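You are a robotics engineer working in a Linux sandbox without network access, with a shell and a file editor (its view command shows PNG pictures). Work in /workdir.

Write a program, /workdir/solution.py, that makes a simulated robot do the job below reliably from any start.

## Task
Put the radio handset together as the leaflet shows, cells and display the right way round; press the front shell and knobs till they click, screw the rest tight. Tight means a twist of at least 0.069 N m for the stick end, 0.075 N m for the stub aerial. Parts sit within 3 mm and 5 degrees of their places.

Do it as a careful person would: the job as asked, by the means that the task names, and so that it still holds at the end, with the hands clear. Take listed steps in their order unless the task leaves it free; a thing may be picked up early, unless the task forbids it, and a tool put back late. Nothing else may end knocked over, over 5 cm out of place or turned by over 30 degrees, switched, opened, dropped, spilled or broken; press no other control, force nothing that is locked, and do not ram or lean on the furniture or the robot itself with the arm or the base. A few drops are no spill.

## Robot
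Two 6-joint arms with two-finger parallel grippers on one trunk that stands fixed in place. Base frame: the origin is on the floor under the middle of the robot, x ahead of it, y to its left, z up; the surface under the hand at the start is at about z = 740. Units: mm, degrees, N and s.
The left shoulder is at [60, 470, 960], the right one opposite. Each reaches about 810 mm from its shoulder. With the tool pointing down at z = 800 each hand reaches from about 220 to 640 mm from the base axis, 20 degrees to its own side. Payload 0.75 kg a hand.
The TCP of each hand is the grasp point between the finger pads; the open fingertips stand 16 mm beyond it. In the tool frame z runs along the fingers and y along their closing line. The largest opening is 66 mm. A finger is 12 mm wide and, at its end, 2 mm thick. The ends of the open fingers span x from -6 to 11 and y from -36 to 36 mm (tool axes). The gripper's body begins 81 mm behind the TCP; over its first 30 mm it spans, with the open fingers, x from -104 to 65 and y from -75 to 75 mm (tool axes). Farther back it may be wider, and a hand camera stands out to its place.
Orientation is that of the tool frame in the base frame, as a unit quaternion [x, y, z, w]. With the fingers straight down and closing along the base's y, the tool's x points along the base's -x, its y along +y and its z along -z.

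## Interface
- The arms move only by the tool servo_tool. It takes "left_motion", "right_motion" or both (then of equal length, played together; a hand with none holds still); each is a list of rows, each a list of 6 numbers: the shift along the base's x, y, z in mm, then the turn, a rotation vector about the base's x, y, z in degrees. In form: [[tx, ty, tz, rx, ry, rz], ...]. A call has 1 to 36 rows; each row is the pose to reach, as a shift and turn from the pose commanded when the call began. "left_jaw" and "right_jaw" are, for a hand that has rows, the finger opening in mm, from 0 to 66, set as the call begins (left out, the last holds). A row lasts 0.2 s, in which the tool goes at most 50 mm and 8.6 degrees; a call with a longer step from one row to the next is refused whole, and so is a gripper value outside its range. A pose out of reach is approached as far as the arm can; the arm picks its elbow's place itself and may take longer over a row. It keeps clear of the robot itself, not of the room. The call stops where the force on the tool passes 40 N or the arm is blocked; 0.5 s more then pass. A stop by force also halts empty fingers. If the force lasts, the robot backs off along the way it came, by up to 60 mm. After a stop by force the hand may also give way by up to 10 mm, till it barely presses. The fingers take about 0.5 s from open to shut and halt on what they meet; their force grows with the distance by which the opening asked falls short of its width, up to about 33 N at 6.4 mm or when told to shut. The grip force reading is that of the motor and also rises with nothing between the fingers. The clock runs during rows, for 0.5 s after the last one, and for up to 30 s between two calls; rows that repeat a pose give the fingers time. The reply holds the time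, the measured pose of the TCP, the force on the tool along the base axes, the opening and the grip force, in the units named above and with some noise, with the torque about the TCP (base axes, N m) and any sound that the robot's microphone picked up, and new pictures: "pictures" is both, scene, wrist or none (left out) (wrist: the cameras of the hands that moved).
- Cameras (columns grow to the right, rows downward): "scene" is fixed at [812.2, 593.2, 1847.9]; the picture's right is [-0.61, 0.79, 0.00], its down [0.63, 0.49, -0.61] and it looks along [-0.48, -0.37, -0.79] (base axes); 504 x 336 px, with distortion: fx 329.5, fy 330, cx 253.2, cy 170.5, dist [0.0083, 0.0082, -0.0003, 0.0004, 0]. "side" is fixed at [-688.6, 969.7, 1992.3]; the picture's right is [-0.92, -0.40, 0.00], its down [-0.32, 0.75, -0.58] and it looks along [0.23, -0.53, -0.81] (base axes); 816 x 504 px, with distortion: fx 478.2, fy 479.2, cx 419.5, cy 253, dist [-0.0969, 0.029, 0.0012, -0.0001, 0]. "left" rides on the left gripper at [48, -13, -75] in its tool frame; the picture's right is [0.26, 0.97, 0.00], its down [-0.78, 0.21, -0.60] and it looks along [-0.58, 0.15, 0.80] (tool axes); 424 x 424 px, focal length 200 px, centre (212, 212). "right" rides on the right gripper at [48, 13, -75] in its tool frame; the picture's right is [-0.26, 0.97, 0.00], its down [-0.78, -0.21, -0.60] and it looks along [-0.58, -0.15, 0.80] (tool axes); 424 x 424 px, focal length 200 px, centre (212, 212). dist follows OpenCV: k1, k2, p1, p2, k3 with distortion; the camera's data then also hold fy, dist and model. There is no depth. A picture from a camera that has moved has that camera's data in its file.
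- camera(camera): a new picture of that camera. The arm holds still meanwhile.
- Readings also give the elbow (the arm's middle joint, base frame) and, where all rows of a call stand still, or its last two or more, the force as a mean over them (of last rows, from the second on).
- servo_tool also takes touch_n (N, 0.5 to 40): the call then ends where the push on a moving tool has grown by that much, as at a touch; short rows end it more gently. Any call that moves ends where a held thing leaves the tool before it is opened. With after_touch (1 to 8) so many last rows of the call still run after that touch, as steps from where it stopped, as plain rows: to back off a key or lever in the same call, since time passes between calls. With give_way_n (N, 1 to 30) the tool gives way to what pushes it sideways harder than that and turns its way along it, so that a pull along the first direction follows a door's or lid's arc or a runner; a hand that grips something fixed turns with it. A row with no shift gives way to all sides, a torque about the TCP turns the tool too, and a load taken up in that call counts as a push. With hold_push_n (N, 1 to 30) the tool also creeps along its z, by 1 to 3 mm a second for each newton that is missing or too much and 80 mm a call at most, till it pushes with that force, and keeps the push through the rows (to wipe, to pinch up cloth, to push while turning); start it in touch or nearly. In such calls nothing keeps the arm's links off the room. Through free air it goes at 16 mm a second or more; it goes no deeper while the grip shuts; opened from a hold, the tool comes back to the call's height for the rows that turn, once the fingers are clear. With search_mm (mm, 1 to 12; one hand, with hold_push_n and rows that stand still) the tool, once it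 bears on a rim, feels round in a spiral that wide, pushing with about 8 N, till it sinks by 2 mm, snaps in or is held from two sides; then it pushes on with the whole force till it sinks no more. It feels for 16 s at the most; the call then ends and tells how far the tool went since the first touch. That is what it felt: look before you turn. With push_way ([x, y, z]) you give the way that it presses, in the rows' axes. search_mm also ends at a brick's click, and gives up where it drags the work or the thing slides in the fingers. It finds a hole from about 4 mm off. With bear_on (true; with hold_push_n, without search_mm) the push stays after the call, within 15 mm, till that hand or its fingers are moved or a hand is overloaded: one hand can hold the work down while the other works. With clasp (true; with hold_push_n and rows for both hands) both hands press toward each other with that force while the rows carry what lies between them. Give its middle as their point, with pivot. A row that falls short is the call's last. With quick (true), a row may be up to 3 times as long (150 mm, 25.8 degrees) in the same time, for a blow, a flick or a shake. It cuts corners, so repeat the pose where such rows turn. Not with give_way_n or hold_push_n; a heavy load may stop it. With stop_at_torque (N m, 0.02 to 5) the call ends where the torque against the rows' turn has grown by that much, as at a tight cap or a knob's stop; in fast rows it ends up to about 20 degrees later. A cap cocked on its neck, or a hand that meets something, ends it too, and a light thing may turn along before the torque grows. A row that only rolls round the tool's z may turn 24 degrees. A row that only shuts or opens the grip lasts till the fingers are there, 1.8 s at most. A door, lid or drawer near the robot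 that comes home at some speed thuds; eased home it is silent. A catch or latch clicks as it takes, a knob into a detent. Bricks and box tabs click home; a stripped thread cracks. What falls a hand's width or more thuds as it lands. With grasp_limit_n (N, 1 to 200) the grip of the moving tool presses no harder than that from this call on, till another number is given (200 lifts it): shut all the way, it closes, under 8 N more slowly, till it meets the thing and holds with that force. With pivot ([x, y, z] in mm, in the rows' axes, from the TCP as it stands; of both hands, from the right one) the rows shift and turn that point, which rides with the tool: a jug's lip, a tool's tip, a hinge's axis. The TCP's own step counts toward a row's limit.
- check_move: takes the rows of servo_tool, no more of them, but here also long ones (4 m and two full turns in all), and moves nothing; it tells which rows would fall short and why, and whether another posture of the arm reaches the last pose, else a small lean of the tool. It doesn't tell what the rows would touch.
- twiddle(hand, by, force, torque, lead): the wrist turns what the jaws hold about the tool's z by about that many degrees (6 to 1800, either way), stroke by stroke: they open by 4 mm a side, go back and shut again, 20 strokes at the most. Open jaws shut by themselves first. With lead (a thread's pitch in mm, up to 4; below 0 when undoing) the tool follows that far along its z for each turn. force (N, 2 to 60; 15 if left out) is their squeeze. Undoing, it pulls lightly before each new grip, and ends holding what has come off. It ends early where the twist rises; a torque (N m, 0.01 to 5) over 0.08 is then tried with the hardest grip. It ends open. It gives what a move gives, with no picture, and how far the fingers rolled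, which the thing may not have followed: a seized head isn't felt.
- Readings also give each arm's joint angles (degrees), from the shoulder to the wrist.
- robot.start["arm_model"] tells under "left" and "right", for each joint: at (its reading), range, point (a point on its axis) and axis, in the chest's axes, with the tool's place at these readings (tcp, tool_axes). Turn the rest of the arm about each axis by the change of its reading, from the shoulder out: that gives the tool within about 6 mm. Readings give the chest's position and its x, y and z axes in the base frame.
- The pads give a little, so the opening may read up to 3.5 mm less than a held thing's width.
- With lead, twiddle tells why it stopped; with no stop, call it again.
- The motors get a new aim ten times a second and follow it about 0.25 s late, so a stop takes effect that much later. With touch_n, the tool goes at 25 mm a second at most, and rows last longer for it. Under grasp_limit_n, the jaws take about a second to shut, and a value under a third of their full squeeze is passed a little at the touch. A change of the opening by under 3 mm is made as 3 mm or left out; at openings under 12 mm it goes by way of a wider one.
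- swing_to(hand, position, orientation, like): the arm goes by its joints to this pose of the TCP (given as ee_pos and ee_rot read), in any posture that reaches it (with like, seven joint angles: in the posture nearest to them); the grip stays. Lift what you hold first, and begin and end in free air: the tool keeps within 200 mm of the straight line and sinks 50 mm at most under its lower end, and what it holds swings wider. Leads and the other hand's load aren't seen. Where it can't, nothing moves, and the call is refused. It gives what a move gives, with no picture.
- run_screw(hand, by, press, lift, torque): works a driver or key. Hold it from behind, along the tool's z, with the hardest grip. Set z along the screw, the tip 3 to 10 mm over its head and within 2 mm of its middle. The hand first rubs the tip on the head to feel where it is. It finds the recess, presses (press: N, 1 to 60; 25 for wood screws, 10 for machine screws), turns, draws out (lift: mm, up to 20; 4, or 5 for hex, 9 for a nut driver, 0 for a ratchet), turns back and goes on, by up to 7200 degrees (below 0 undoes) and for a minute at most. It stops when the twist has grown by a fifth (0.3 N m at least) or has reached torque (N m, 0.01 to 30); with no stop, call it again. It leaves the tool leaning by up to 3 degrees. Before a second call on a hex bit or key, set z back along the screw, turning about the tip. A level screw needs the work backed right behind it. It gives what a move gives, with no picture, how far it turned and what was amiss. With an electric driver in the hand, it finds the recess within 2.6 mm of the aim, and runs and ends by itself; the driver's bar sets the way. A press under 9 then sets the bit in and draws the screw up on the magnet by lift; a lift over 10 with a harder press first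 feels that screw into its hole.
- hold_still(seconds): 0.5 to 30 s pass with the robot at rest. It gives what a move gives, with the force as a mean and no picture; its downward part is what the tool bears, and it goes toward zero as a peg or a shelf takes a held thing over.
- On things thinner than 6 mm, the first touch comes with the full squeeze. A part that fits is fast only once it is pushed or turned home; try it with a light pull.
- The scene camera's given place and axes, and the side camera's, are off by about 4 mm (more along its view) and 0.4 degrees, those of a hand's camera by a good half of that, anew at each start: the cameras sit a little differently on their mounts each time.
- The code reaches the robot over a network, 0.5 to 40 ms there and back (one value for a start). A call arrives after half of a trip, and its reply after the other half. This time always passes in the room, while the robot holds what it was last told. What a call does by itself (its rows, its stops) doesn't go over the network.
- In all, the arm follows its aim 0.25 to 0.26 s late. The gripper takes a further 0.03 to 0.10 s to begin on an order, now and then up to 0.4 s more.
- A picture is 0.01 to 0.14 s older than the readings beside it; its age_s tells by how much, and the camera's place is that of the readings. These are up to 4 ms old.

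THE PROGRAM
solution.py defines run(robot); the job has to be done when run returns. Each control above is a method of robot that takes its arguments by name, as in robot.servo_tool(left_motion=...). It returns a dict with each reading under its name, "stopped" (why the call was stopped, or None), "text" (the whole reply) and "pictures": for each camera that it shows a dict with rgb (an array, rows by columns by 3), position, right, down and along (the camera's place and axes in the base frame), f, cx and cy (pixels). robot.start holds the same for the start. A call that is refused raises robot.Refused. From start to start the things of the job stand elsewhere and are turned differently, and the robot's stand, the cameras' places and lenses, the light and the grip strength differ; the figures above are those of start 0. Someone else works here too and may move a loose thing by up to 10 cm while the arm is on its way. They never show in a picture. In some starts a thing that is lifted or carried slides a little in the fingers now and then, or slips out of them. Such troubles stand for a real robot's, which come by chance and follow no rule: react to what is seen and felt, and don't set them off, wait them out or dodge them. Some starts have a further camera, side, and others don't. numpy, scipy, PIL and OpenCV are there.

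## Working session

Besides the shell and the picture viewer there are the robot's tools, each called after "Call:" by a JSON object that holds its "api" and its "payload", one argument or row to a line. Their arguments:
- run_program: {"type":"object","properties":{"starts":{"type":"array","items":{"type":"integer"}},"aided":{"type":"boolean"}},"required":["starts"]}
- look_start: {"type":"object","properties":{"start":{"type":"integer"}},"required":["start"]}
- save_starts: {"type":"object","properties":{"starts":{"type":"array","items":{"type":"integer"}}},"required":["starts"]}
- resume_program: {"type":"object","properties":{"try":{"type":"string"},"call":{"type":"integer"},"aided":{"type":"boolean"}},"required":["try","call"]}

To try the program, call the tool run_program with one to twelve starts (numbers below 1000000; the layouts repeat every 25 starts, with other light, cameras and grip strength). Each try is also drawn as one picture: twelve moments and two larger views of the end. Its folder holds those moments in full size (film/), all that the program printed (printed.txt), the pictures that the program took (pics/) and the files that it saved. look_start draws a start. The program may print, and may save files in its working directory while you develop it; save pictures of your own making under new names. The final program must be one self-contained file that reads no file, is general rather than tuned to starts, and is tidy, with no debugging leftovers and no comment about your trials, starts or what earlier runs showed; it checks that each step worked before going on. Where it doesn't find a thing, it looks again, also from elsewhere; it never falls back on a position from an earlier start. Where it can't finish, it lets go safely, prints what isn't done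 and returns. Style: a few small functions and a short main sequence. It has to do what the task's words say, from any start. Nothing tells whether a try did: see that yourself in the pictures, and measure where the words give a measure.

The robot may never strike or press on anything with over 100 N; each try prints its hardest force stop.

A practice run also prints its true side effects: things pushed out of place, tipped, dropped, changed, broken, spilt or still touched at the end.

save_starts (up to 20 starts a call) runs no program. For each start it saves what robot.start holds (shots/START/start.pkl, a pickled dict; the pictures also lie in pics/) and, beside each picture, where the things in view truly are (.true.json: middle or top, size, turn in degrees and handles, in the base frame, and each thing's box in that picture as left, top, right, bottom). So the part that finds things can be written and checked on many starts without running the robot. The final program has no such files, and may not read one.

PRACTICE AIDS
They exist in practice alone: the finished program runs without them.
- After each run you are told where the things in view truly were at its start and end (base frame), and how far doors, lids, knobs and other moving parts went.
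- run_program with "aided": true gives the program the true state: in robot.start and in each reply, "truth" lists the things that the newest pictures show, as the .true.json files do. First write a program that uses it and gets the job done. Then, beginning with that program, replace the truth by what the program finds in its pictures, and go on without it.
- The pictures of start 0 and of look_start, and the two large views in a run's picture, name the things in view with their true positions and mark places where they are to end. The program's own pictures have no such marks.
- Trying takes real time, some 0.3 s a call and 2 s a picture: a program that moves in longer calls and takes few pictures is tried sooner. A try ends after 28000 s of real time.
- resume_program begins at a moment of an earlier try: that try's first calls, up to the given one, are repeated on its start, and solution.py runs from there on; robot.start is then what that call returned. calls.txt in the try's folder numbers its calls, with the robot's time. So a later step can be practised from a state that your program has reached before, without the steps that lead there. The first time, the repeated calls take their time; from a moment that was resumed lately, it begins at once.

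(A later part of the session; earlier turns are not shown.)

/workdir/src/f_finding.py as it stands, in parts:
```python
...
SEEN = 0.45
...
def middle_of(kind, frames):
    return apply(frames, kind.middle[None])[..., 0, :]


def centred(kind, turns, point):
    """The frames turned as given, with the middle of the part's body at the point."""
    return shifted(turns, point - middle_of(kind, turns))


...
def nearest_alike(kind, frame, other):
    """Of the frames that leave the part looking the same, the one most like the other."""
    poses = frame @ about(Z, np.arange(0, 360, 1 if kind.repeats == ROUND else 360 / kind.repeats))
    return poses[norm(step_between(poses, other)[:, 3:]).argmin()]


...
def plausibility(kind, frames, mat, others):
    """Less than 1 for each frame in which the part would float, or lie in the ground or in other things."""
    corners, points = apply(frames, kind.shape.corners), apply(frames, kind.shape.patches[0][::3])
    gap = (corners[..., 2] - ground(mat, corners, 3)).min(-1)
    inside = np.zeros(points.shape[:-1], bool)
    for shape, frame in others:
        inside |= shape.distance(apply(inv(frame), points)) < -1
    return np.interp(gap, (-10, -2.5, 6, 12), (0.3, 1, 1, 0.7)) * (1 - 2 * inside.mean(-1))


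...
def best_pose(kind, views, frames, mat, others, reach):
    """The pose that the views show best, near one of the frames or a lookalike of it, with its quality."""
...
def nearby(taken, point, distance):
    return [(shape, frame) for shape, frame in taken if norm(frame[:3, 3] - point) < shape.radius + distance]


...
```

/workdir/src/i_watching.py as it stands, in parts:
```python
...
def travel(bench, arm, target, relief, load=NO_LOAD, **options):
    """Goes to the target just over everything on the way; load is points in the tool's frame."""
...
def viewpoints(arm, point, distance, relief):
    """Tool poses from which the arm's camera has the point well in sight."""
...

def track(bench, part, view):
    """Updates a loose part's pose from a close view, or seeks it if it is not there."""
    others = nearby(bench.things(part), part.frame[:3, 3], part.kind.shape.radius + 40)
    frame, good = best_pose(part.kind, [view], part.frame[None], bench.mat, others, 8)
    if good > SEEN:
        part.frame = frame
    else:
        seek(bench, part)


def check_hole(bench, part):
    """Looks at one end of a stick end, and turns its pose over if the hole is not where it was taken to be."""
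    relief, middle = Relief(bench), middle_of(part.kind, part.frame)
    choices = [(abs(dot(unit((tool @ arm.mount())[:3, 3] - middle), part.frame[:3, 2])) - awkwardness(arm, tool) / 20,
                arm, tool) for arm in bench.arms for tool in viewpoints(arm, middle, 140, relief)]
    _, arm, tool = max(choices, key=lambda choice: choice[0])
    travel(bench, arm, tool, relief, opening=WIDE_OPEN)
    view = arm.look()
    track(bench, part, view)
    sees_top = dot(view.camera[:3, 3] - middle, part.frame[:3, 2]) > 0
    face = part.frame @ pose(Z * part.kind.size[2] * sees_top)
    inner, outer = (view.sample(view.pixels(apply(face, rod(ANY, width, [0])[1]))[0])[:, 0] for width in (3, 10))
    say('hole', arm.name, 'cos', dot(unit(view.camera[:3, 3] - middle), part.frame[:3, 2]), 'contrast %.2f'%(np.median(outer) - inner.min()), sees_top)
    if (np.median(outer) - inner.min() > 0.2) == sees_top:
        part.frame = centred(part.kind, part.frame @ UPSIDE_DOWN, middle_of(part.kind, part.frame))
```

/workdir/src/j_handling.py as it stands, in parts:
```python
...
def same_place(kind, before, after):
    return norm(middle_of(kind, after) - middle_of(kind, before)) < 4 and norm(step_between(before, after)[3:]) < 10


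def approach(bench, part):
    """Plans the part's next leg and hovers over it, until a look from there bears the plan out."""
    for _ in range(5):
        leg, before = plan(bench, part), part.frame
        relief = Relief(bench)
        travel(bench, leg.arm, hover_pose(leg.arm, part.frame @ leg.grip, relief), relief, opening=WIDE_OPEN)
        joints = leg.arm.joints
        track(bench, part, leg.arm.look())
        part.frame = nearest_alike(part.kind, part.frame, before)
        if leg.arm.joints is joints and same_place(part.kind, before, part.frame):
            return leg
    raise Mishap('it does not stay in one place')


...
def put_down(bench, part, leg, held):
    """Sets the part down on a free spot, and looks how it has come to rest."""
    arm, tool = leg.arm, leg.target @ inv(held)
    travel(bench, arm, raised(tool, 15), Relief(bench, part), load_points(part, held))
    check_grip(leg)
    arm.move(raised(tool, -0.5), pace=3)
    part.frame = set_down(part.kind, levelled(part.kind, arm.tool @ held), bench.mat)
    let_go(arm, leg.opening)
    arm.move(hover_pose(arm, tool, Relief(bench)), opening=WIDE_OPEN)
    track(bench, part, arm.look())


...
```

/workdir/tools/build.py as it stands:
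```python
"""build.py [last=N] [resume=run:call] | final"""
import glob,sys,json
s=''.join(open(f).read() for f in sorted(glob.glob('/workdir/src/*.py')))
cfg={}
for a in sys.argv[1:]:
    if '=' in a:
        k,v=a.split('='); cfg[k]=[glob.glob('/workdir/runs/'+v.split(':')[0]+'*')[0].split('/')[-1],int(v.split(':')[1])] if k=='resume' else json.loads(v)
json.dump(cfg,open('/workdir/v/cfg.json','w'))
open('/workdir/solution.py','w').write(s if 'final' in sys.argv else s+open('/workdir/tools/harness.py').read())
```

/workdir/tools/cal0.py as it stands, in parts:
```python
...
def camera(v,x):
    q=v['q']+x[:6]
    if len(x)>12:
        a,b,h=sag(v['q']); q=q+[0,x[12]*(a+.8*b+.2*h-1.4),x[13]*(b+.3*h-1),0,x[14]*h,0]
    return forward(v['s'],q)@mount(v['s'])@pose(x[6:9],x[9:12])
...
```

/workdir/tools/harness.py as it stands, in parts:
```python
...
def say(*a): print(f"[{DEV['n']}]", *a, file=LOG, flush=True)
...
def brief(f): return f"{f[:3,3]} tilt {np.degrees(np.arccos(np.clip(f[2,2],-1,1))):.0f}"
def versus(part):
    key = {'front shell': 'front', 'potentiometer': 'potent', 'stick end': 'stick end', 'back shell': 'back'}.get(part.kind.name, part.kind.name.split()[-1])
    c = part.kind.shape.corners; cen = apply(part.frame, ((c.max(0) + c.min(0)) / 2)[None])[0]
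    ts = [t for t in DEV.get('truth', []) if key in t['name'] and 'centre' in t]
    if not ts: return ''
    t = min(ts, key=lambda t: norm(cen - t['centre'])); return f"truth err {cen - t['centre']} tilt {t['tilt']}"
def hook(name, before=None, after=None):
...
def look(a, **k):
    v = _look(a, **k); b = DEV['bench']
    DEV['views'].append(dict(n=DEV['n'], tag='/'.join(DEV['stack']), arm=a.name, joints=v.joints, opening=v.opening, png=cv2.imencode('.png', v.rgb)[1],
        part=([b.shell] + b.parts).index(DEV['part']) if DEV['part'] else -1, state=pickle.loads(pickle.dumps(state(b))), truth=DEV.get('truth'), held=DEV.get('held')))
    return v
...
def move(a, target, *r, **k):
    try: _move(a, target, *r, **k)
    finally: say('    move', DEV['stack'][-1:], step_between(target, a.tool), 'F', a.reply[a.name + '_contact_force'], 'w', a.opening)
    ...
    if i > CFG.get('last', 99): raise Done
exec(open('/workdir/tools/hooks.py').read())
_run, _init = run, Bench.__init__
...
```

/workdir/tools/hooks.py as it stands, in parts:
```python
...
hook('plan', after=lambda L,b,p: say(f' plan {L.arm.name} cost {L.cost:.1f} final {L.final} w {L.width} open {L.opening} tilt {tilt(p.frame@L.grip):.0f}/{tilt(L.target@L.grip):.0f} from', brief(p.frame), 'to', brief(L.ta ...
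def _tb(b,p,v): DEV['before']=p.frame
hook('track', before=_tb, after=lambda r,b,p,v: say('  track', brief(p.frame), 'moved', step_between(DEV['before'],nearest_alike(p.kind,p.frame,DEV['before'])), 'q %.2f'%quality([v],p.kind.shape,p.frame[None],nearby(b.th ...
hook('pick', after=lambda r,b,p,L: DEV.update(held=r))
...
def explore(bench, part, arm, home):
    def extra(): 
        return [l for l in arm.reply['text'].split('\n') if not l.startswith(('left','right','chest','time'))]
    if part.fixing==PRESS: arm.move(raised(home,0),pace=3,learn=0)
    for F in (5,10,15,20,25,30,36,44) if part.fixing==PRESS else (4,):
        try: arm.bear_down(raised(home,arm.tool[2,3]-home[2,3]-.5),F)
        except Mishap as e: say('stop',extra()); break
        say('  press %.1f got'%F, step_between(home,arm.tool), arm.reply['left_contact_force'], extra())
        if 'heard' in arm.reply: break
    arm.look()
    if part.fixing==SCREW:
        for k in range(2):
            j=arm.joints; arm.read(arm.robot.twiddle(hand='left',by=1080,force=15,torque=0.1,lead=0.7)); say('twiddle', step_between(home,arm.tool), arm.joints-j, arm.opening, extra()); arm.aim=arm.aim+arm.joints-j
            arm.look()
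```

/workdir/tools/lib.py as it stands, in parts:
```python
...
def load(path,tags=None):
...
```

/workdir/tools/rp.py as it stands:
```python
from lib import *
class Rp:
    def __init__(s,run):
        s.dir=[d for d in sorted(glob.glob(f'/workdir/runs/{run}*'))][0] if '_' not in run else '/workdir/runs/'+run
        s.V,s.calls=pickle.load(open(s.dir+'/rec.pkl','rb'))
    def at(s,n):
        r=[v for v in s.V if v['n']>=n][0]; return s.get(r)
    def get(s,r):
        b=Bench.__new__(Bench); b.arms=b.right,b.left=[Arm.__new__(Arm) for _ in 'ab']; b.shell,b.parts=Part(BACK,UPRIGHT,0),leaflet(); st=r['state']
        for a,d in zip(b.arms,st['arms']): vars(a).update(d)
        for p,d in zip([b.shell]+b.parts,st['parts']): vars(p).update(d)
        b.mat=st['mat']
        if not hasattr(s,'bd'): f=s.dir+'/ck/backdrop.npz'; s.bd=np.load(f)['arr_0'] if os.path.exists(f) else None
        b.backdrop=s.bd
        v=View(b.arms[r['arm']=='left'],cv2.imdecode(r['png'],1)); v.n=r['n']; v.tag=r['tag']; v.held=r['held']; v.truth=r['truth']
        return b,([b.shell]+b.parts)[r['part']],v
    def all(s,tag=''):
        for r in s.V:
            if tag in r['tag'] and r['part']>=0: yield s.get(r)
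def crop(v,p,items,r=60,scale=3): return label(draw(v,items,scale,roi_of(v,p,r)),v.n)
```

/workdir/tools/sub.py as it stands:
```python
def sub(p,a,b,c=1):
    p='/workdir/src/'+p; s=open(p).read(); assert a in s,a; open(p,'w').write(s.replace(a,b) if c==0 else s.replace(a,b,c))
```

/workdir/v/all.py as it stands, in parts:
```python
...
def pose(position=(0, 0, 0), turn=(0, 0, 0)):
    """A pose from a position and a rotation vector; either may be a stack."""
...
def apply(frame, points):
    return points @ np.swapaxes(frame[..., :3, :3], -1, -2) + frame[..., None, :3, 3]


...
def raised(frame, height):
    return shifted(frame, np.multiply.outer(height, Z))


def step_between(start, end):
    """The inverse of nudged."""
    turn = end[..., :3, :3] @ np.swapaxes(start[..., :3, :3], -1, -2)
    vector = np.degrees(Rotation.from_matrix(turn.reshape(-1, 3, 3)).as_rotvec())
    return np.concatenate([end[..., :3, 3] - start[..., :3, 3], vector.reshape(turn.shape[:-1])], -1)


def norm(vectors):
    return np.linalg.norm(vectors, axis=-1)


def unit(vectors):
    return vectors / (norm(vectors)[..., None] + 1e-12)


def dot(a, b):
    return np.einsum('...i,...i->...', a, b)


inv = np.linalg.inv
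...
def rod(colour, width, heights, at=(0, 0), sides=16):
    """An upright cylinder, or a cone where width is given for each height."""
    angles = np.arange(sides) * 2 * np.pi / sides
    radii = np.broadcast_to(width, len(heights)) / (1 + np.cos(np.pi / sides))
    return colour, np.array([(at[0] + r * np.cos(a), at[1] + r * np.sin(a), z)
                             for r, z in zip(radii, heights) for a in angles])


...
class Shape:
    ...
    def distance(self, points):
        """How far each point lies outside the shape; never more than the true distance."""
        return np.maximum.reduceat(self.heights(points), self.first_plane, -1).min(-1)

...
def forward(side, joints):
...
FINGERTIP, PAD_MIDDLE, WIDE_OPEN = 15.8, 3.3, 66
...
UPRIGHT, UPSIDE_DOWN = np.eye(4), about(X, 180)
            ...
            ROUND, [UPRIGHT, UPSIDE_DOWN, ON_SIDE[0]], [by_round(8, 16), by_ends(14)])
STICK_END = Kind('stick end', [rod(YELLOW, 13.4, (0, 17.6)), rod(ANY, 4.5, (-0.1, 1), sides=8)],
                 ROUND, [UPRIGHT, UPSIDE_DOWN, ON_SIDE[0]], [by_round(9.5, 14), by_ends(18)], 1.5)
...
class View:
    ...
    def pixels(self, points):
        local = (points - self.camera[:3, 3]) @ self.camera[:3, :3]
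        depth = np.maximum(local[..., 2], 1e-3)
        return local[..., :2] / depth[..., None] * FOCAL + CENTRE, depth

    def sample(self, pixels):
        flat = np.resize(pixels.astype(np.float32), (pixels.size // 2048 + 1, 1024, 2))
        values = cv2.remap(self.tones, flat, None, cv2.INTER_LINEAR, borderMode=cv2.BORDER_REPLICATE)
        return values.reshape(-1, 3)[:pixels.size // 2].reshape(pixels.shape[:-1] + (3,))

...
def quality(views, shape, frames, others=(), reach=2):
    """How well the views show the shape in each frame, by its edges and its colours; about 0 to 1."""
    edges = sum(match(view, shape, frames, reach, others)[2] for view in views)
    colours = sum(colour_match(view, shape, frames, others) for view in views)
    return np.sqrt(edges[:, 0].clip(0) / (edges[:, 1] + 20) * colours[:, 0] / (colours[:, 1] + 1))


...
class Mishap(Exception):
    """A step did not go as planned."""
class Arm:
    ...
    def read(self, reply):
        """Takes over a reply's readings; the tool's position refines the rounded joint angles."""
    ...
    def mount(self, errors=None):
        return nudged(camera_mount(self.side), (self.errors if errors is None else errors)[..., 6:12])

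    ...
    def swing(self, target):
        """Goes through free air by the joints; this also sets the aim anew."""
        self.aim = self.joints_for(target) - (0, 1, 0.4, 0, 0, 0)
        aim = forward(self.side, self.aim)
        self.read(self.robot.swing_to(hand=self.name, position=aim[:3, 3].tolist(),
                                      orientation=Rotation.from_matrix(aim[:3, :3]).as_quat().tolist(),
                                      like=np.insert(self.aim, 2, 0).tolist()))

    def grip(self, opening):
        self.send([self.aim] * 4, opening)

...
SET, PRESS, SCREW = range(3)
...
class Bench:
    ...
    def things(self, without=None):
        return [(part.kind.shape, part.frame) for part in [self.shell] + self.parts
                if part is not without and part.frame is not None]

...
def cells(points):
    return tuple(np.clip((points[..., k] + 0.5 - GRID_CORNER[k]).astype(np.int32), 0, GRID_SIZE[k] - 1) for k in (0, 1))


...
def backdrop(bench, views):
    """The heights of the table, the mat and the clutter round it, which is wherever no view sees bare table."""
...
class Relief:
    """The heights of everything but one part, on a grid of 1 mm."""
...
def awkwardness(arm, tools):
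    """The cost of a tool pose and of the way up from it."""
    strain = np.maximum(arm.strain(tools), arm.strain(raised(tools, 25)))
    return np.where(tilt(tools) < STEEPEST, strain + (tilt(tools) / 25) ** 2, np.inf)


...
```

View /workdir/v/a.png

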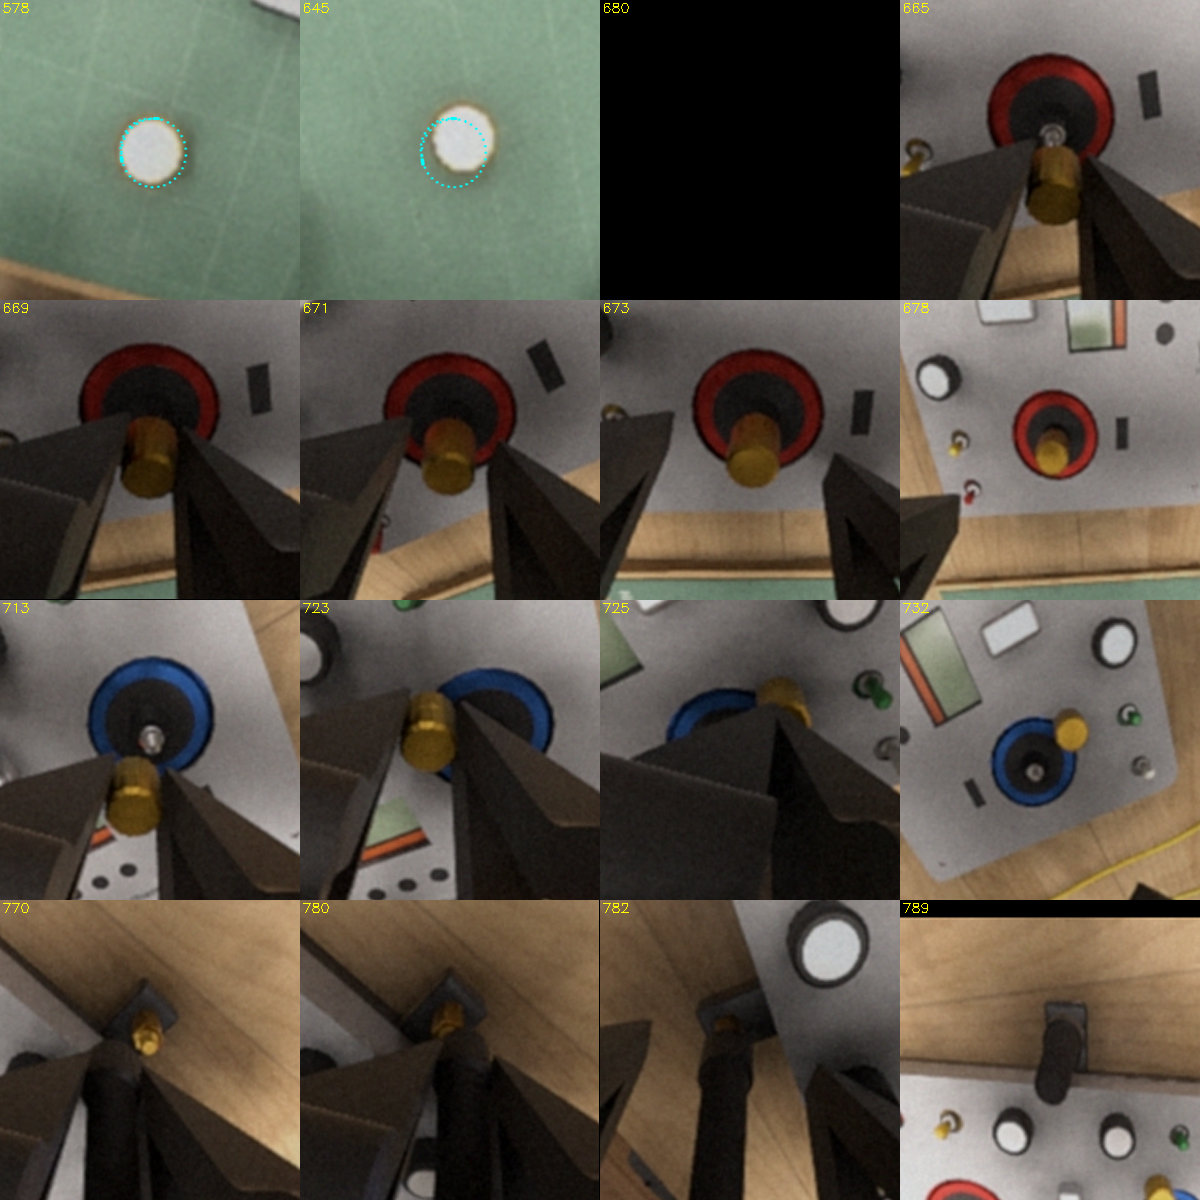

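```bash
cd /workdir/tools && cat > t10.py <<'E'
from rp import *
r=Rp('026')
for n,name,st,k,x in r.calls:
    if n in (668,669,670,671,672,673,678,779,780,781,782,783,784,789):
        if name=='twiddle': print(n,k,'\n',x['text'].replace('\n',' | ')[:1500])
        for t in x.get('truth') or []:
            if ('stick end' in t['name'] and n<700 and t['centre'][1]>400) or 'aerial' in t['name']: print(n,t)
E
python t10.py
```

```text
668 {'name': 'stick end', 'centre': [460.0, 503.0, 798.0], 'size': [14.0, 14.0, 18.0], 'yaw': -113.0, 'tilt': 0, 'foot_top_z': [789.0, 807.0]}
669 {'name': 'stick end', 'centre': [460.0, 503.0, 798.0], 'size': [14.0, 14.0, 18.0], 'yaw': -113.0, 'tilt': 0, 'foot_top_z': [789.0, 807.0]}
670 {'hand': 'left', 'by': 1080, 'force': 15, 'torque': 0.1, 'lead': 0.7} 
 time_s: 1266.7 | left_ee_pos: [461.9, 505.8, 815.6] | left_ee_rot: [0.918, 0.394, -0.034, 0.038] | left_contact_force: [-3.1, -0.6, 0.0] | left_mean force: [-3.32, -0.57, -0.38] | left_wrist_torque: [-0.03, -0.06, 0.04] | left_gripper_width: 22.2 | left_gripper_force: 0.0 | left_joint angles: [-7.7, 25.1, 0.0, 104.7, 6.5, 52.9, -145.3] | left_elbow: [240.0, 493.9, 1206.0] | right_ee_pos: [299.9, -465.7, 1003.0] | right_ee_rot: [-0.02, 0.999, 0.029, 0.011] | right_contact_force: [-0.4, -0.1, 0.7] | right_mean force: [0.22, 0.38, 0.1] | right_wrist_torque: [0.03, -0.01, 0.03] | right_gripper_width: 66.0 | right_gripper_force: 0.0 | right_joint angles: [-1.8, -22.2, 0.0, 123.3, 3.5, 77.9, -4.8] | right_elbow: [2.0, -467.9, 1260.0] | chest position: [-0.1, -0.1, 959.8] | chest axes: [[1.0, 0.0, 0.0], [0.0, 1.0, 0.0], [0.0, 0.0, 1.0]] | fingers rolled: 920.0 | strokes: 6
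670 {'name': 'stick end', 'centre': [459.0, 502.0, 797.0], 'size': [14.0, 14.0, 18.0], 'yaw': 54.0, 'tilt': 0, 'foot_top_z': [788.0, 806.0]}
671 {'name': 'stick end', 'centre': [459.0, 502.0, 797.0], 'size': [14.0, 14.0, 18.0], 'yaw': 54.0, 'tilt': 0, 'foot_top_z': [788.0, 806.0]}
672 {'hand': 'left', 'by': 1080, 'force': 15, 'torque': 0.1, 'lead': 0.7} 
 time_s: 1315.2 | left_ee_pos: [462.3, 505.7, 818.5] | left_ee_rot: [0.796, 0.603, -0.047, 0.027] | left_contact_force: [1.6, -0.3, 0.3] | left_mean force: [1.01, 0.08, -0.17] | left_wrist_torque: [-0.04, 0.04, 0.03] | left_gripper_width: 41.4 | left_gripper_force: 0.0 | left_joint angles: [-7.7, 25.2, 0.0, 103.9, 6.5, 54.2, -117.4] | left_elbow: [240.0, 493.9, 1206.0] | right_ee_pos: [299.9, -465.7, 1003.1] | right_ee_rot: [-0.02, 0.999, 0.029, 0.011] | right_contact_force: [-0.2, 0.4, -0.8] | right_mean force: [-0.19, 0.13, 0.0] | right_wrist_torque: [0.02, -0.02, 0.0] | right_gripper_width: 66.0 | right_gripper_force: 0.1 | right_joint angles: [-1.8, -22.2, 0.0, 123.3, 3.5, 77.9, -4.8] | right_elbow: [2.0, -467.9, 1260.0] | chest position: [-0.1, -0.1, 959.8] | chest axes: [[1.0, 0.0, 0.0], [0.0, 1.0, 0.0], [0.0, 0.0, 1.0]] | fingers rolled: 513.0 | strokes: 5 | stopped: the twist at the wrist rose to the torque asked for
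672 {'name': 'stick end', 'centre': [461.0, 503.0, 796.0], 'size': [14.0, 14.0, 18.0], 'yaw': -104.0, 'tilt': 0, 'foot_top_z': [787.0, 805.0]}
673 {'name': 'stick end', 'centre': [461.0, 503.0, 796.0], 'size': [14.0, 14.0, 18.0], 'yaw': -104.0, 'tilt': 0, 'foot_top_z': [787.0, 805.0]}
678 {'name': 'stick end', 'centre': [461.0, 503.0, 796.0], 'size': [14.0, 14.0, 18.0], 'yaw': -104.0, 'tilt': 0, 'foot_top_z': [787.0, 805.0]}
781 {'hand': 'left', 'by': 1080, 'force': 15, 'torque': 0.1, 'lead': 0.7} 
 time_s: 1593.6 | left_ee_pos: [385.2, 571.3, 799.6] | left_ee_rot: [0.899, 0.438, 0.003, 0.009] | left_contact_force: [-0.3, -0.6, 0.4] | left_mean force: [-0.78, -0.3, -0.1] | left_wrist_torque: [-0.03, 0.07, 0.04] | left_gripper_width: 42.8 | left_gripper_force: 0.0 | left_joint angles: [-17.9, 17.3, 0.0, 122.6, 1.6, 39.7, -147.3] | left_elbow: [198.9, 515.2, 1229.1] | right_ee_pos: [301.4, -465.5, 1002.4] | right_ee_rot: [-0.014, 0.999, 0.027, 0.016] | right_contact_force: [-0.7, 0.2, 0.3] | right_mean force: [0.05, -0.07, 0.15] | right_wrist_torque: [0.0, 0.0, -0.01] | right_gripper_width: 66.0 | right_gripper_force: 0.0 | right_joint angles: [-1.6, -22.4, 0.0, 123.6, 3.2, 77.1, -3.9] | right_elbow: [0.9, -468.0, 1260.2] | chest position: [-0.1, -0.1, 959.8] | chest axes: [[1.0, 0.0, 0.0], [0.0, 1.0, 0.0], [0.0, 0.0, 1.0]] | fingers rolled: 880.0 | strokes: 6
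783 {'hand': 'left', 'by': 1080, 'force': 15, 'torque': 0.1, 'lead': 0.7} 
 time_s: 1649.2 | left_ee_pos: [385.9, 574.4, 799.7] | left_ee_rot: [0.146, 0.989, -0.008, 0.01] | left_contact_force: [0.4, -0.2, 0.2] | left_mean force: [0.13, 0.02, 0.43] | left_wrist_torque: [-0.02, 0.04, -0.02] | left_gripper_width: 23.6 | left_gripper_force: 0.1 | left_joint angles: [-18.5, 17.4, 0.0, 122.3, 1.9, 39.8, -36.8] | left_elbow: [199.0, 516.0, 1228.1] | right_ee_pos: [301.3, -465.5, 1002.6] | right_ee_rot: [-0.014, 0.999, 0.027, 0.016] | right_contact_force: [-0.3, 1.2, -0.3] | right_mean force: [0.14, -0.13, -0.19] | right_wrist_torque: [0.01, -0.02, -0.02] | right_gripper_width: 66.0 | right_gripper_force: 0.0 | right_joint angles: [-1.6, -22.4, 0.0, 123.6, 3.2, 77.1, -3.9] | right_elbow: [0.9, -468.0, 1260.2] | chest position: [-0.1, -0.1, 959.8] | chest axes: [[1.0, 0.0, 0.0], [0.0, 1.0, 0.0], [0.0, 0.0, 1.0]] | fingers rolled: 663.0 | strokes: 6 | stopped: the twist at the wrist rose to the torque asked for
```

```bash
cd /workdir/tools && python - <<'E'
from sub import sub
import re
s=open('../src/i_watching.py').read()
i=s.index('def track(bench')
s=s[:i]+'''def track(bench, part, view):
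    """A loose part's pose from a close view of where it should be."""
    others = nearby(bench.things(part), part.frame[:3, 3], part.kind.shape.radius + 40)
    frame, good = best_pose(part.kind, [view], part.frame[None], bench.mat, others, 8)
    if good < SEEN:
        raise Mishap('it is not where it was')
    return nearest_alike(part.kind, frame, part.frame)


def check_hole(bench, part):
    """Looks aslant at one end of a stick end, and turns its pose over if the hole proves to be at the top."""
    relief, middle, axis = Relief(bench), middle_of(part.kind, part.frame), part.frame[:3, 2]

    def cost(choice):
        arm, tool = choice
        return abs(abs(dot(unit((tool @ arm.mount())[:3, 3] - middle), axis)) - 0.77) + awkwardness(arm, tool) / 15

    arm, tool = min(((arm, tool) for arm in bench.arms for tool in viewpoints(arm, middle, 140, relief)), key=cost)
    travel(bench, arm, tool, relief, opening=WIDE_OPEN)
    view = arm.look()
    frame = track(bench, part, view)
    sees_top = dot(view.camera[:3, 3] - middle, frame[:3, 2]) > 0
    face = frame @ pose(Z * part.kind.size[2] * sees_top)
    inner, outer = (view.sample(view.pixels(apply(face, rod(ANY, width, [0])[1]))[0])[:, 0] for width in (3, 10))
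    say('hole', arm.name, 'cos', dot(unit(view.camera[:3, 3] - middle), frame[:3, 2]), 'contrast %.2f'%(np.median(outer) - inner.min()), sees_top)
    if (np.median(outer) - inner.min() > 0.3) == sees_top:
        frame = centred(part.kind, frame @ UPSIDE_DOWN, middle_of(part.kind, frame))
    part.frame = frame


'''
open('../src/i_watching.py','w').write(s)
sub('j_handling.py',"""        joints = leg.arm.joints
        track(bench, part, leg.arm.look())
        part.frame = nearest_alike(part.kind, part.frame, before)
        if leg.arm.joints is joints and same_place(part.kind, before, part.frame):""","""        part.frame = track(bench, part, leg.arm.look())
        if same_place(part.kind, before, part.frame):""")
sub('j_handling.py',"    track(bench, part, arm.look())","    part.frame = track(bench, part, arm.look())")
sub('j_handling.py',"middle_of(kind, before)) < 4","middle_of(kind, before)) < 6")
sub('f_finding.py',"""    for shape, frame in others:
        inside |= shape.distance(apply(inv(frame), points)) < -1
""","""    for shape, frame in others:
        inside |= shape.distance(apply(inv(frame), points)) < -1
        inside |= shape.distance(apply(inv(frame), middle_of(kind, frames)))[:, None] < -2
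""")
s=open('hooks.py').read()
s=s.replace("def _tb(b,p,v): DEV['before']=p.frame\n","")
s=re.sub(r"hook\('track', before.*\n","hook('track', after=lambda r,b,p,v: say('  track', brief(r), 'moved', step_between(p.frame,r), 'q %.2f'%quality([v],p.kind.shape,r[None],nearby(b.things(p),r[:3,3],80))[0], versus(p,r)))\n",s)
i=s.index("    if part.fixing==SCREW:")
s=s[:i]+'''    if part.fixing==SCREW:
        def tr():
            t=[t for t in DEV.get('truth',[]) if part.kind.name in t['name'] and norm(np.subtract(t['centre'],home[:3,3])[:2])<20]
            return [(u['centre'],u['yaw'],u['tilt']) for u in t]
        def show(tag): say(tag, step_between(home,arm.tool), 'lag %.2f'%(arm.joints-arm.aim)[5], 'T %.2f'%arm.reply['left_wrist_torque'][2], arm.reply['left_contact_force'], 'w', arm.opening, tr(), extra())
        def roll(to, pace=20, **k):
            aims=np.linspace(arm.aim, np.r_[arm.aim[:5],to], int(abs(to-arm.aim[5])/pace)+2)[1:]; aims=np.vstack([aims,aims[-1:]])
            f=forward(arm.side,arm.aim); rows=np.c_[np.zeros((len(aims),3)), np.outer((aims[:,5]-arm.aim[5])*arm.side, f[:3,2])]
            arm.read(arm.robot.servo_tool(left_motion=rows.tolist(),**k))
            arm.aim=arm.joints if arm.reply['stopped'] else aims[-1]
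            return arm.reply['stopped']
        DEV['k']=DEV.get('k',0)+1
        if DEV['k']==2:
            show('start')
            for by in (170,170,170,1800,1800):
                arm.read(arm.robot.twiddle(hand='left',by=by,force=15,torque=0.12,lead=0.5)); show('twiddle')
                if arm.reply['stopped']: break
            arm.aim=arm.joints; arm.grip(30); arm.move(raised(arm.tool,40)); arm.swing(raised(arm.tool,10)); return
        for k in range(9):
            if roll(150*arm.side, 15, stop_at_torque=0.06): show('stop'); break
            show('turned'); arm.grip(25); roll(-150*arm.side); arm.grip(0); show('regrip')
        if abs(arm.aim[5])>90: arm.grip(25); roll(0); arm.grip(0); show('regrip')
        for d in (1,1,1,2,2,3,3,5,5,8,8,12):
            roll(arm.aim[5]+d*arm.side,2); show('more %d'%d)
'''
open('hooks.py','w').write(s)
s=open('harness.py').read()
s=s.replace("def versus(part):","def versus(part, frame):").replace("cen = apply(part.frame,","cen = apply(frame,")
open('harness.py','w').write(s)
E
cd .. && python tools/build.py resume=024:556
```

```text
(no output)
```

Call:
{"api": "resume_program", "payload": {
  "try": "024_start0",
  "call": 556,
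  "aided": true
}}

```text
start 0: the program ran to its end; ended at 986 s after 2 calls; force stops 0; side effects: none; picture: runs/027_start0/film.png
truly, at the start (base frame, mm): handset cell middle [412.0, 392.0, 763.0], turned -80.0 degrees; handset cell middle [348.0, 268.0, 759.0], turned -20.0 degrees; radio module middle [419.0, -297.0, 749.0], turned 97.0 degrees; display unit middle [376.0, -15.0, 767.0], turned -57.0 degrees; toggle switch middle [335.0, 56.0, 764.0], turned 92.0 degrees; toggle switch middle [337.0, 131.0, 747.0], turned -147.0 degrees; toggle switch middle [347.0, -144.0, 764.0], turned 133.0 degrees; toggle switch middle [522.0, -153.0, 778.0], turned 70.0 degrees; potentiometer middle [386.0, 170.0, 774.0], turned 128.0 degrees; stick gimbal middle [654.0, -93.0, 779.0], turned 172.0 degrees; potentiometer middle [543.0, -83.0, 774.0], turned -120.0 degrees; stick gimbal middle [676.0, 103.0, 775.0], turned 45.0 degrees; trim knob middle [425.0, -95.0, 761.0], turned -6.0 degrees; stick end middle [369.0, -176.0, 761.0], turned -165.0 degrees; trim knob middle [411.0, -255.0, 747.0], turned -178.0 degrees; stick end middle [340.0, 179.0, 747.0], turned 165.0 degrees
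truly, at the end (base frame, mm): display unit middle [483.0, 555.0, 757.0], turned 91.0 degrees; stick gimbal middle [461.0, 503.0, 769.0], turned 91.0 degrees; stick gimbal middle [460.0, 607.0, 769.0], turned -179.0 degrees; trim knob middle [415.0, 533.0, 783.0], turned 35.0 degrees; stick end middle [369.0, -178.0, 761.0], turned -165.0 degrees; trim knob middle [414.0, 577.0, 783.0], turned -142.0 degrees; stick end middle [340.0, 179.0, 747.0], turned 165.0 degrees; handset front shell middle [469.0, 555.0, 771.0], turned 90.0 degrees; stub aerial middle [545.0, -210.0, 794.0], turned -90.0 degrees; handset kit board middle [510.0, 80.0, 751.0], turned -90.0 degrees; orange crew t-shirt middle [499.0, -500.0, 770.0], its own corners (two of the hem, then the upper outer ends) [[421.0, -479.0, 742.0], [487.0, -529.0, 745.0], [486.0, -586.0, 741.0], [443.0, -411.0, 741.0]], the middle of its top edge [597.0, -525.0, 749.0], 18% lying open
MISHAP 558 stick end plan no way to take it
<run_path>.Mishap: no way to take it
calls 558 real 5s cpu 1s
```

```bash
cd /workdir && grep -v "move \[\|plan \|== part" runs/027_start0/log.txt | cut -c1-230
```

```text
[558]   track [ 367.1 -175.2  755.6] tilt 85 moved [ 2.6 -8.1 -5.5 -5.2 -1.5  0.7] q 0.86 truth err [ 0.4 -5.6 -4.5] tilt 90
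[558] hole left cos -0.6609436598128686 contrast 0.11 False
[558] Traceback (most recent call last):
  File "solution.py", line 1522, in run
    try: _run(Rec(robot))
         ~~~~^^^^^^^^^^^^
  File "solution.py", line 1441, in run
    install(bench, part)
    ~~~~~~~^^^^^^^^^^^^^
  File "solution.py", line 1483, in g
    r = f(*a, **k)
  File "solution.py", line 1424, in install
    leg = approach(bench, part)
  File "solution.py", line 1483, in g
    r = f(*a, **k)
  File "solution.py", line 1299, in approach
    leg, before = plan(bench, part), part.frame
                  ~~~~^^^^^^^^^^^^^
  File "solution.py", line 1483, in g
    r = f(*a, **k)
  File "solution.py", line 1111, in plan
    raise Mishap('no way to take it')
<run_path>.Mishap: no way to take it
```

```bash
cd /workdir/tools && python - <<'E'
from sub import sub
sub('i_watching.py',"""        frame = centred(part.kind, frame @ UPSIDE_DOWN, middle_of(part.kind, frame))
    part.frame = frame
""","""        part.frame = centred(part.kind, part.frame @ UPSIDE_DOWN, middle)
""")
sub('i_watching.py',"""    sees_top = dot(view.camera[:3, 3] - middle, frame[:3, 2]) > 0
    face = frame @ pose(Z * part.kind.size[2] * sees_top)
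""","""    eye = view.camera[:3, 3] - middle
    face = frame @ pose(Z * part.kind.size[2] * (dot(eye, frame[:3, 2]) > 0))
""")
sub('i_watching.py',", sees_top)\n",")\n")
sub('i_watching.py',"== sees_top:","== (dot(eye, axis) > 0):")
E
cd .. && python tools/build.py resume=024:556
```

```text
(no output)
```

Call:
{"api": "resume_program", "payload": {
  "try": "024_start0",
  "call": 556,
  "aided": true
}}

```text
start 0: the program ran to its end; ended at 1155 s after 80 calls; force stops 0; side effects: none; picture: runs/028_start0/film.png
truly, at the start (base frame, mm): handset cell middle [412.0, 392.0, 763.0], turned -80.0 degrees; handset cell middle [348.0, 268.0, 759.0], turned -20.0 degrees; radio module middle [419.0, -297.0, 749.0], turned 97.0 degrees; display unit middle [376.0, -15.0, 767.0], turned -57.0 degrees; toggle switch middle [335.0, 56.0, 764.0], turned 92.0 degrees; toggle switch middle [337.0, 131.0, 747.0], turned -147.0 degrees; toggle switch middle [347.0, -144.0, 764.0], turned 133.0 degrees; toggle switch middle [522.0, -153.0, 778.0], turned 70.0 degrees; potentiometer middle [386.0, 170.0, 774.0], turned 128.0 degrees; stick gimbal middle [654.0, -93.0, 779.0], turned 172.0 degrees; potentiometer middle [543.0, -83.0, 774.0], turned -120.0 degrees; stick gimbal middle [676.0, 103.0, 775.0], turned 45.0 degrees; trim knob middle [425.0, -95.0, 761.0], turned -6.0 degrees; stick end middle [369.0, -176.0, 761.0], turned -165.0 degrees; trim knob middle [411.0, -255.0, 747.0], turned -178.0 degrees; stick end middle [340.0, 179.0, 747.0], turned 165.0 degrees
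truly, at the end (base frame, mm): display unit middle [502.0, 532.0, 757.0], turned 54.0 degrees; toggle switch middle [403.0, 513.0, 768.0], turned 53.0 degrees; toggle switch middle [418.0, 532.0, 768.0], turned -37.0 degrees; stick gimbal middle [453.0, 503.0, 769.0], turned 53.0 degrees; stick gimbal middle [515.0, 587.0, 769.0], turned 144.0 degrees; trim knob middle [434.0, 555.0, 783.0], turned -3.0 degrees; stick end middle [453.0, 503.0, 795.0], turned -20.0 degrees; trim knob middle [460.0, 590.0, 783.0], turned -179.0 degrees; stick end middle [340.0, 179.0, 747.0], turned 165.0 degrees; handset front shell middle [490.0, 540.0, 771.0], turned 53.0 degrees; stub aerial middle [545.0, -210.0, 794.0], turned -90.0 degrees; handset back shell middle [480.0, 548.0, 757.0], turned 53.0 degrees; video plug middle [553.0, 708.0, 746.0], turned 90.0 degrees; video lead middle [437.0, 730.0, 743.0]; video plug middle [553.0, 752.0, 746.0], turned 90.0 degrees; orange crew t-shirt middle [499.0, -500.0, 770.0], its own corners (two of the hem, then the upper outer ends) [[421.0, -479.0, 742.0], [487.0, -529.0, 745.0], [486.0, -586.0, 741.0], [443.0, -411.0, 741.0]], the middle of its top edge [597.0, -525.0, 749.0], 18% lying open
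MISHAP 636 stick end track_handset the handset is not where it was
<run_path>.Mishap: the handset is not where it was
calls 636 real 212s cpu 4s
```

```bash
cd /workdir && grep -v "move \[\|plan \|== part\|  track" runs/028_start0/log.txt | cut -c1-230
```

```text
[558] hole left cos -0.6588250557368713 contrast 0.11
[583] hole left cos 0.8470155488345659 contrast 0.04
[594]   in hand moved [ 1.  -0.4  1.  -0.2  3.4  0. ]
[594]   handset moved [-0.2  0.3 -0.3  0.3 -0.1 -0. ]
[597]   press 4.0 got [ 0.2  1.   4.7  0.2 -0.5  0.1] [1.2, 0.1, 8.2] []
[599] turned [ -0.3   0.6   4.9  -0.3  -1.4 -23.5] lag 0.10 T 0.02 [1.8, 0.3, 8.0] w 12.8 [([460.0, 503.0, 798.0], -6.0, 1)] []
[602] regrip [ -4.8   0.7  -1.   -3.   -3.3 -83.6] lag -0.50 T -0.03 [1.2, 1.3, 2.4] w 12.2 [([460.0, 502.0, 799.0], -3.0, 2)] []
[603] turned [ -5.9   0.8  -1.8  -0.8   0.2 -23.4] lag 0.20 T 0.02 [-2.2, 0.0, 2.1] w 12.0 [([458.0, 506.0, 798.0], 58.0, 1)] []
[606] regrip [ -5.5   0.6  -1.9  -3.1  -3.  -83.7] lag -0.30 T 0.01 [1.1, -0.2, 4.1] w 12.6 [([457.0, 503.0, 798.0], 55.0, 2)] []
[607] turned [ -5.5   0.7  -2.1  -0.7   0.1 -23.4] lag 0.20 T 0.03 [0.5, -0.3, -0.1] w 12.0 [([457.0, 505.0, 798.0], 105.0, 2)] []
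[610] regrip [ -5.6   0.5  -2.3  -3.2  -3.  -83.5] lag -0.20 T -0.01 [-0.6, -0.3, 2.1] w 13.2 [([456.0, 503.0, 797.0], 106.0, 1)] []
[611] turned [ -5.7   0.6  -2.3  -0.8   0.2 -23.2] lag 0.40 T 0.02 [-0.5, -0.3, -1.2] w 12.4 [([456.0, 504.0, 797.0], 158.0, 1)] []
[614] regrip [ -5.6   0.9  -2.4  -3.1  -2.9 -83.5] lag -0.10 T -0.01 [0.0, 0.1, 0.7] w 13.2 [([455.0, 504.0, 797.0], 158.0, 1)] []
[615] turned [ -5.3   1.6  -2.6  -0.7   0.2 -23.6] lag -0.10 T 0.01 [1.2, 0.0, 0.6] w 13.0 [([456.0, 505.0, 797.0], -145.0, 2)] []
[618] regrip [ -5.2   0.3  -2.6  -3.3  -3.2 -83.8] lag -0.70 T -0.05 [1.3, 0.7, 2.0] w 13.0 [([455.0, 503.0, 796.0], -145.0, 1)] []
[619]    STOP stopped in row 15 (left hand): the torque grew by the amount asked; the commanded pose is now the measured one
[619] stop [-5.6  1.8 -2.3  3.3  4.7 76.3] lag 0.00 T -0.11 [0.0, -1.2, 0.4] w 12.6 [([455.0, 505.0, 796.0], 22.0, 2)] ['stopped in row 15 (left hand): the torque grew by the amount asked; the commanded pose is now the measured on
[620] more 1 [-5.5  1.8 -2.3  3.3  4.7 76.2] lag 0.90 T 0.02 [-0.7, 0.1, -0.2] w 12.6 [([455.0, 505.0, 796.0], 22.0, 2)] []
[621] more 1 [-5.6  1.9 -2.4  3.3  4.6 75.7] lag 1.50 T 0.06 [1.6, 0.6, 0.5] w 12.6 [([455.0, 505.0, 796.0], 22.0, 2)] []
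[622] more 1 [-5.4  1.9 -2.4  3.   4.6 74.6] lag 1.10 T 0.09 [2.3, 0.3, 1.4] w 12.6 [([455.0, 505.0, 796.0], 21.0, 2)] []
[623] more 2 [-5.5  1.9 -2.5  3.   4.6 73. ] lag 1.50 T 0.14 [0.3, -0.5, 0.4] w 12.6 [([455.0, 505.0, 796.0], 19.0, 2)] []
[624] more 2 [-5.5  2.  -2.4  3.   4.5 71.2] lag 1.80 T 0.18 [1.1, 0.2, 0.3] w 12.6 [([455.0, 505.0, 796.0], 18.0, 2)] []
[625] more 3 [-5.5  2.1 -2.4  2.8  4.4 68. ] lag 1.40 T 0.15 [-0.7, 0.2, 1.0] w 12.6 [([455.0, 505.0, 796.0], 16.0, 2)] []
[626] more 3 [-5.5  2.  -2.4  2.5  4.3 64.6] lag 0.80 T 0.14 [-2.0, -0.5, 0.1] w 12.6 [([455.0, 505.0, 796.0], 13.0, 2)] []
[627] more 5 [-5.8  2.6 -2.4  2.3  4.2 60.1] lag 1.10 T 0.20 [-0.6, 0.0, 0.5] w 12.6 [([455.0, 505.0, 796.0], 11.0, 2)] []
[628] more 5 [-6.5  3.  -2.5  2.3  4.1 54.9] lag 1.10 T 0.16 [-2.3, 0.3, -2.6] w 12.6 [([455.0, 505.0, 796.0], 7.0, 2)] []
[629] more 8 [-6.3  1.8 -2.3  1.6  3.9 46.8] lag 0.60 T 0.15 [-1.7, 0.3, -2.4] w 12.6 [([455.0, 504.0, 796.0], -1.0, 2)] []
[630] more 8 [-6.8  2.9 -2.5  1.4  3.6 39.1] lag 0.80 T 0.17 [-2.7, 0.3, -2.4] w 12.6 [([454.0, 505.0, 796.0], -9.0, 2)] []
[631] more 12 [-6.8  2.4 -2.5  0.7  3.1 26.7] lag 0.30 T 0.11 [-1.6, 0.4, -0.3] w 12.6 [([454.0, 505.0, 796.0], -21.0, 2)] []
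[636] MISHAP install/seat/track_handset the handset is not where it was
[636] Traceback (most recent call last):
  File "solution.py", line 1521, in run
    try: _run(Rec(robot))
         ~~~~^^^^^^^^^^^^
  File "solution.py", line 1440, in run
    install(bench, part)
    ~~~~~~~^^^^^^^^^^^^^
  File "solution.py", line 1482, in g
    r = f(*a, **k)
  File "solution.py", line 1429, in install
    seat(bench, part, leg, held)
    ~~~~^^^^^^^^^^^^^^^^^^^^^^^^
  File "solution.py", line 1482, in g
    r = f(*a, **k)
  File "solution.py", line 1416, in seat
    ~~~~~~~~~~~~~^^^^^^^^^^^^^^^^^^^^^^^^^^^^^^^^
  File "solution.py", line 1482, in g
    r = f(*a, **k)
  File "solution.py", line 1374, in track_handset
    raise Mishap('the handset is not where it was')
<run_path>.Mishap: the handset is not where it was
```

```bash
cd /workdir && for r in 021_start0 021_start5 021_start23; do grep -B1 "let_go" runs/$r/log.txt | grep "move \['seat'\]" | sed 's/.*seat.\] \[//; s/\] F.*,\([^,]*\)\] w.*/ \1/' | awk '{printf "%.1f(%d) ", $3-2, $7}'; echo; done; grep -h "press\|seat'\]" runs/024_start0/log.txt | cut -c1-110 | head -24
cd tools; python - <<'E'
from lib import *
for r in ('021_start0','021_start5','021_start23','021_start19'):
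    b=np.load(f'../runs/{r}/ck/backdrop.npz')['arr_0']; ck=sorted(glob.glob(f'../runs/{r}/ck/*.pkl'),key=lambda s:int(s.split('/')[-1][:-4]))[-1]; st=pickle.load(open(ck,'rb')); f=st['parts'][0]['frame']
    c=cells(f[:3,3]); print(r,f[:3,3],[b[max(0,c[0]-k):c[0]+k,c[1]-k:c[1]+k].max()-740 for k in (110,150,190)])
E
```

```text
0.5(12) 2.0(11) 0.5(8) -1.4(4) 0.7(9) 0.2(10) 0.4(5) 0.9(9) 0.6(13) 0.7(9) 1.1(11) 0.6(10) 
0.4(13) -0.5(7) 0.4(11) -1.6(1) 6.8(14) 
2.5(17) -0.1(8) 3.3(18) 0.8(10) -0.9(6) 1.5(11) 1.1(19) 1.1(14) 3.7(21) 0.1(13) 3.3(10) 
[459]     move ['seat'] [0.9 0.1 1.6 0.2 0.1 0. ] F [-0.4, 0.7, 2.1] w 11.2
[460]   press 5.0 got [ 0.5  0.3  0.6  0.2 -0.1 -0. ] [4.8, 0.8, 10.7] []
[461]   press 10.0 got [ 0.4  0.3  0.4  0.2 -0.1 -0. ] [5.8, 0.4, 14.8] []
[462]   press 15.0 got [ 0.3  0.3  0.3  0.3 -0.1 -0. ] [3.8, 0.1, 17.3] []
[463]   press 20.0 got [ 0.3  0.5  0.1  0.3 -0.1 -0.1] [9.7, 1.1, 21.5] []
[464]   press 25.0 got [-1.1  0.2 -0.9  0.4  0.  -0.1] [7.1, 0.6, 23.7] ['heard: snap']
[469]     move ['seat'] [-0.8  0.2  0.9  0.1 -0.1 -0.1] F [-0.8, 1.6, -2.8] w 65.8
[503]     move ['seat'] [ 0.6 -0.   1.4  0.1 -0.1 -0. ] F [0.0, 0.0, 3.4] w 14.8
[504]   press 5.0 got [ 0.4  0.   1.1 -0.  -0.1 -0.2] [1.2, -0.7, 6.5] []
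[505]   press 10.0 got [-0.3  0.4  0.7  0.1  0.  -0.2] [1.2, -0.3, 10.7] []
[506]   press 15.0 got [-0.6  0.4  0.4  0.2  0.  -0.3] [2.7, 0.0, 17.5] []
[507]   press 20.0 got [-0.9  0.1 -0.4  0.1  0.1 -0.3] [5.5, 1.1, 15.5] ['heard: snap']
[512]     move ['seat'] [ 0.   0.4 -0.2  0.1  0.2  0.2] F [-0.8, -0.1, -3.6] w 65.8
[547]     move ['seat'] [ 0.1  0.7  0.9 -0.   0.  -0.1] F [-2.8, -1.1, 2.4] w 14.4
[548]   press 5.0 got [-0.1  1.1  0.5  0.1 -0.  -0.1] [1.3, -0.2, 7.6] []
[549]   press 10.0 got [-0.3  1.1 -0.   0.2 -0.1 -0.2] [1.7, -0.1, 15.4] []
[550]   press 15.0 got [-0.9  0.4 -1.1  0.2 -0.  -0.2] [5.4, 0.4, 17.5] ['heard: snap']
[555]     move ['seat'] [ 0.7  1.2 -0.2  0.  -0.3 -0.2] F [-0.6, 0.3, -3.4] w 66.0
021_start0 [468.73 558.72 740.31] [np.float32(0.0), np.float32(90.0), np.float32(200.0)]
021_start5 [446.28 516.87 740.3 ] [np.float32(0.0), np.float32(60.0), np.float32(60.0)]
021_start23 [416.26 493.57 740.32] [np.float32(35.0), np.float32(200.0), np.float32(200.0)]
021_start19 [ 562.94 -120.3   754.  ] [np.float32(20.0), np.float32(22.0), np.float32(22.0)]
```

```bash
cd /workdir && grep -v "move \['\(pick\|let_go\|put_down\|lift\)\|track \|plan" runs/021_start23/log.txt | grep -B3 -A0 "move \['seat'\].* w [0-5]" | grep -v "^--" | cut -c1-100 | grep -v "insert" ; cd tools; python - <<'E'
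from rp import *
r=Rp('021_start23'); b,p,v=r.get(r.V[-1])
for t in v.truth:
    if 'centre' in t and t['centre'][1]>380: print(t['name'],t['foot_top_z'],t['tilt'])
E
```

```text
[95]     move ['seat'] [ 0.4 -0.2  4.5 -0.1 -0.1 -0. ] F [-4.4, 0.6, 17.4] w 30.7
[113]     move ['seat'] [ 0.5  0.3  1.9  0.  -0.1 -0.1] F [-0.1, 0.2, 8.2] w 17.0
[135]     move ['seat'] [ 3.1  0.2  5.3  0.1 -0.9 -0.1] F [-0.1, 0.9, 18.4] w 17.0
[188]     move ['seat'] [ 1.5 -0.   2.8  0.1 -0.4  0. ] F [-2.8, 0.5, 10.7] w 38.9
[233]     move ['seat'] [-1.  -0.3  1.1  0.   0.1 -0. ] F [-0.4, 0.0, 6.3] w 12.9
[271]     move ['seat'] [ 0.7  0.   3.5 -0.  -0.2  0. ] F [-1.6, 0.6, 11.2] w 12.9
[310]     move ['seat'] [ 0.9 -0.3  3.1 -0.1 -0.2 -0.2] F [-3.0, 0.7, 19.3] w 12.9
[350]     move ['seat'] [ 0.1 -0.   3.1 -0.   0.   0.3] F [-3.6, 1.4, 14.8] w 12.9
[386]     move ['seat'] [ 0.8  0.1  5.7 -0.  -0.3 -0.1] F [-3.9, 1.0, 21.0] w 12.9
[436]     move ['seat'] [-0.1 -0.   2.1 -0.1  0.   0. ] F [-1.3, -0.5, 13.9] w 12.9
[473]   handset moved [-1.1 -0.6  0.4 -0.  -0.2 -0.4]
[476]     move ['seat'] [ 1.1 -0.   5.3  0.  -0.3 -0.1] F [-4.3, 1.0, 10.8] w 48.8
handset cell [744.0, 762.0] 90
handset cell [744.0, 774.0] 11
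radio module [744.0, 763.0] 0
display unit [744.0, 771.0] 0
toggle switch [744.0, 791.0] 0
toggle switch [744.0, 791.0] 0
toggle switch [744.0, 791.0] 0
toggle switch [744.0, 791.0] 0
potentiometer [744.0, 783.0] 0
stick gimbal [744.0, 793.0] 0
potentiometer [744.0, 783.0] 0
stick gimbal [756.0, 810.0] 5
```

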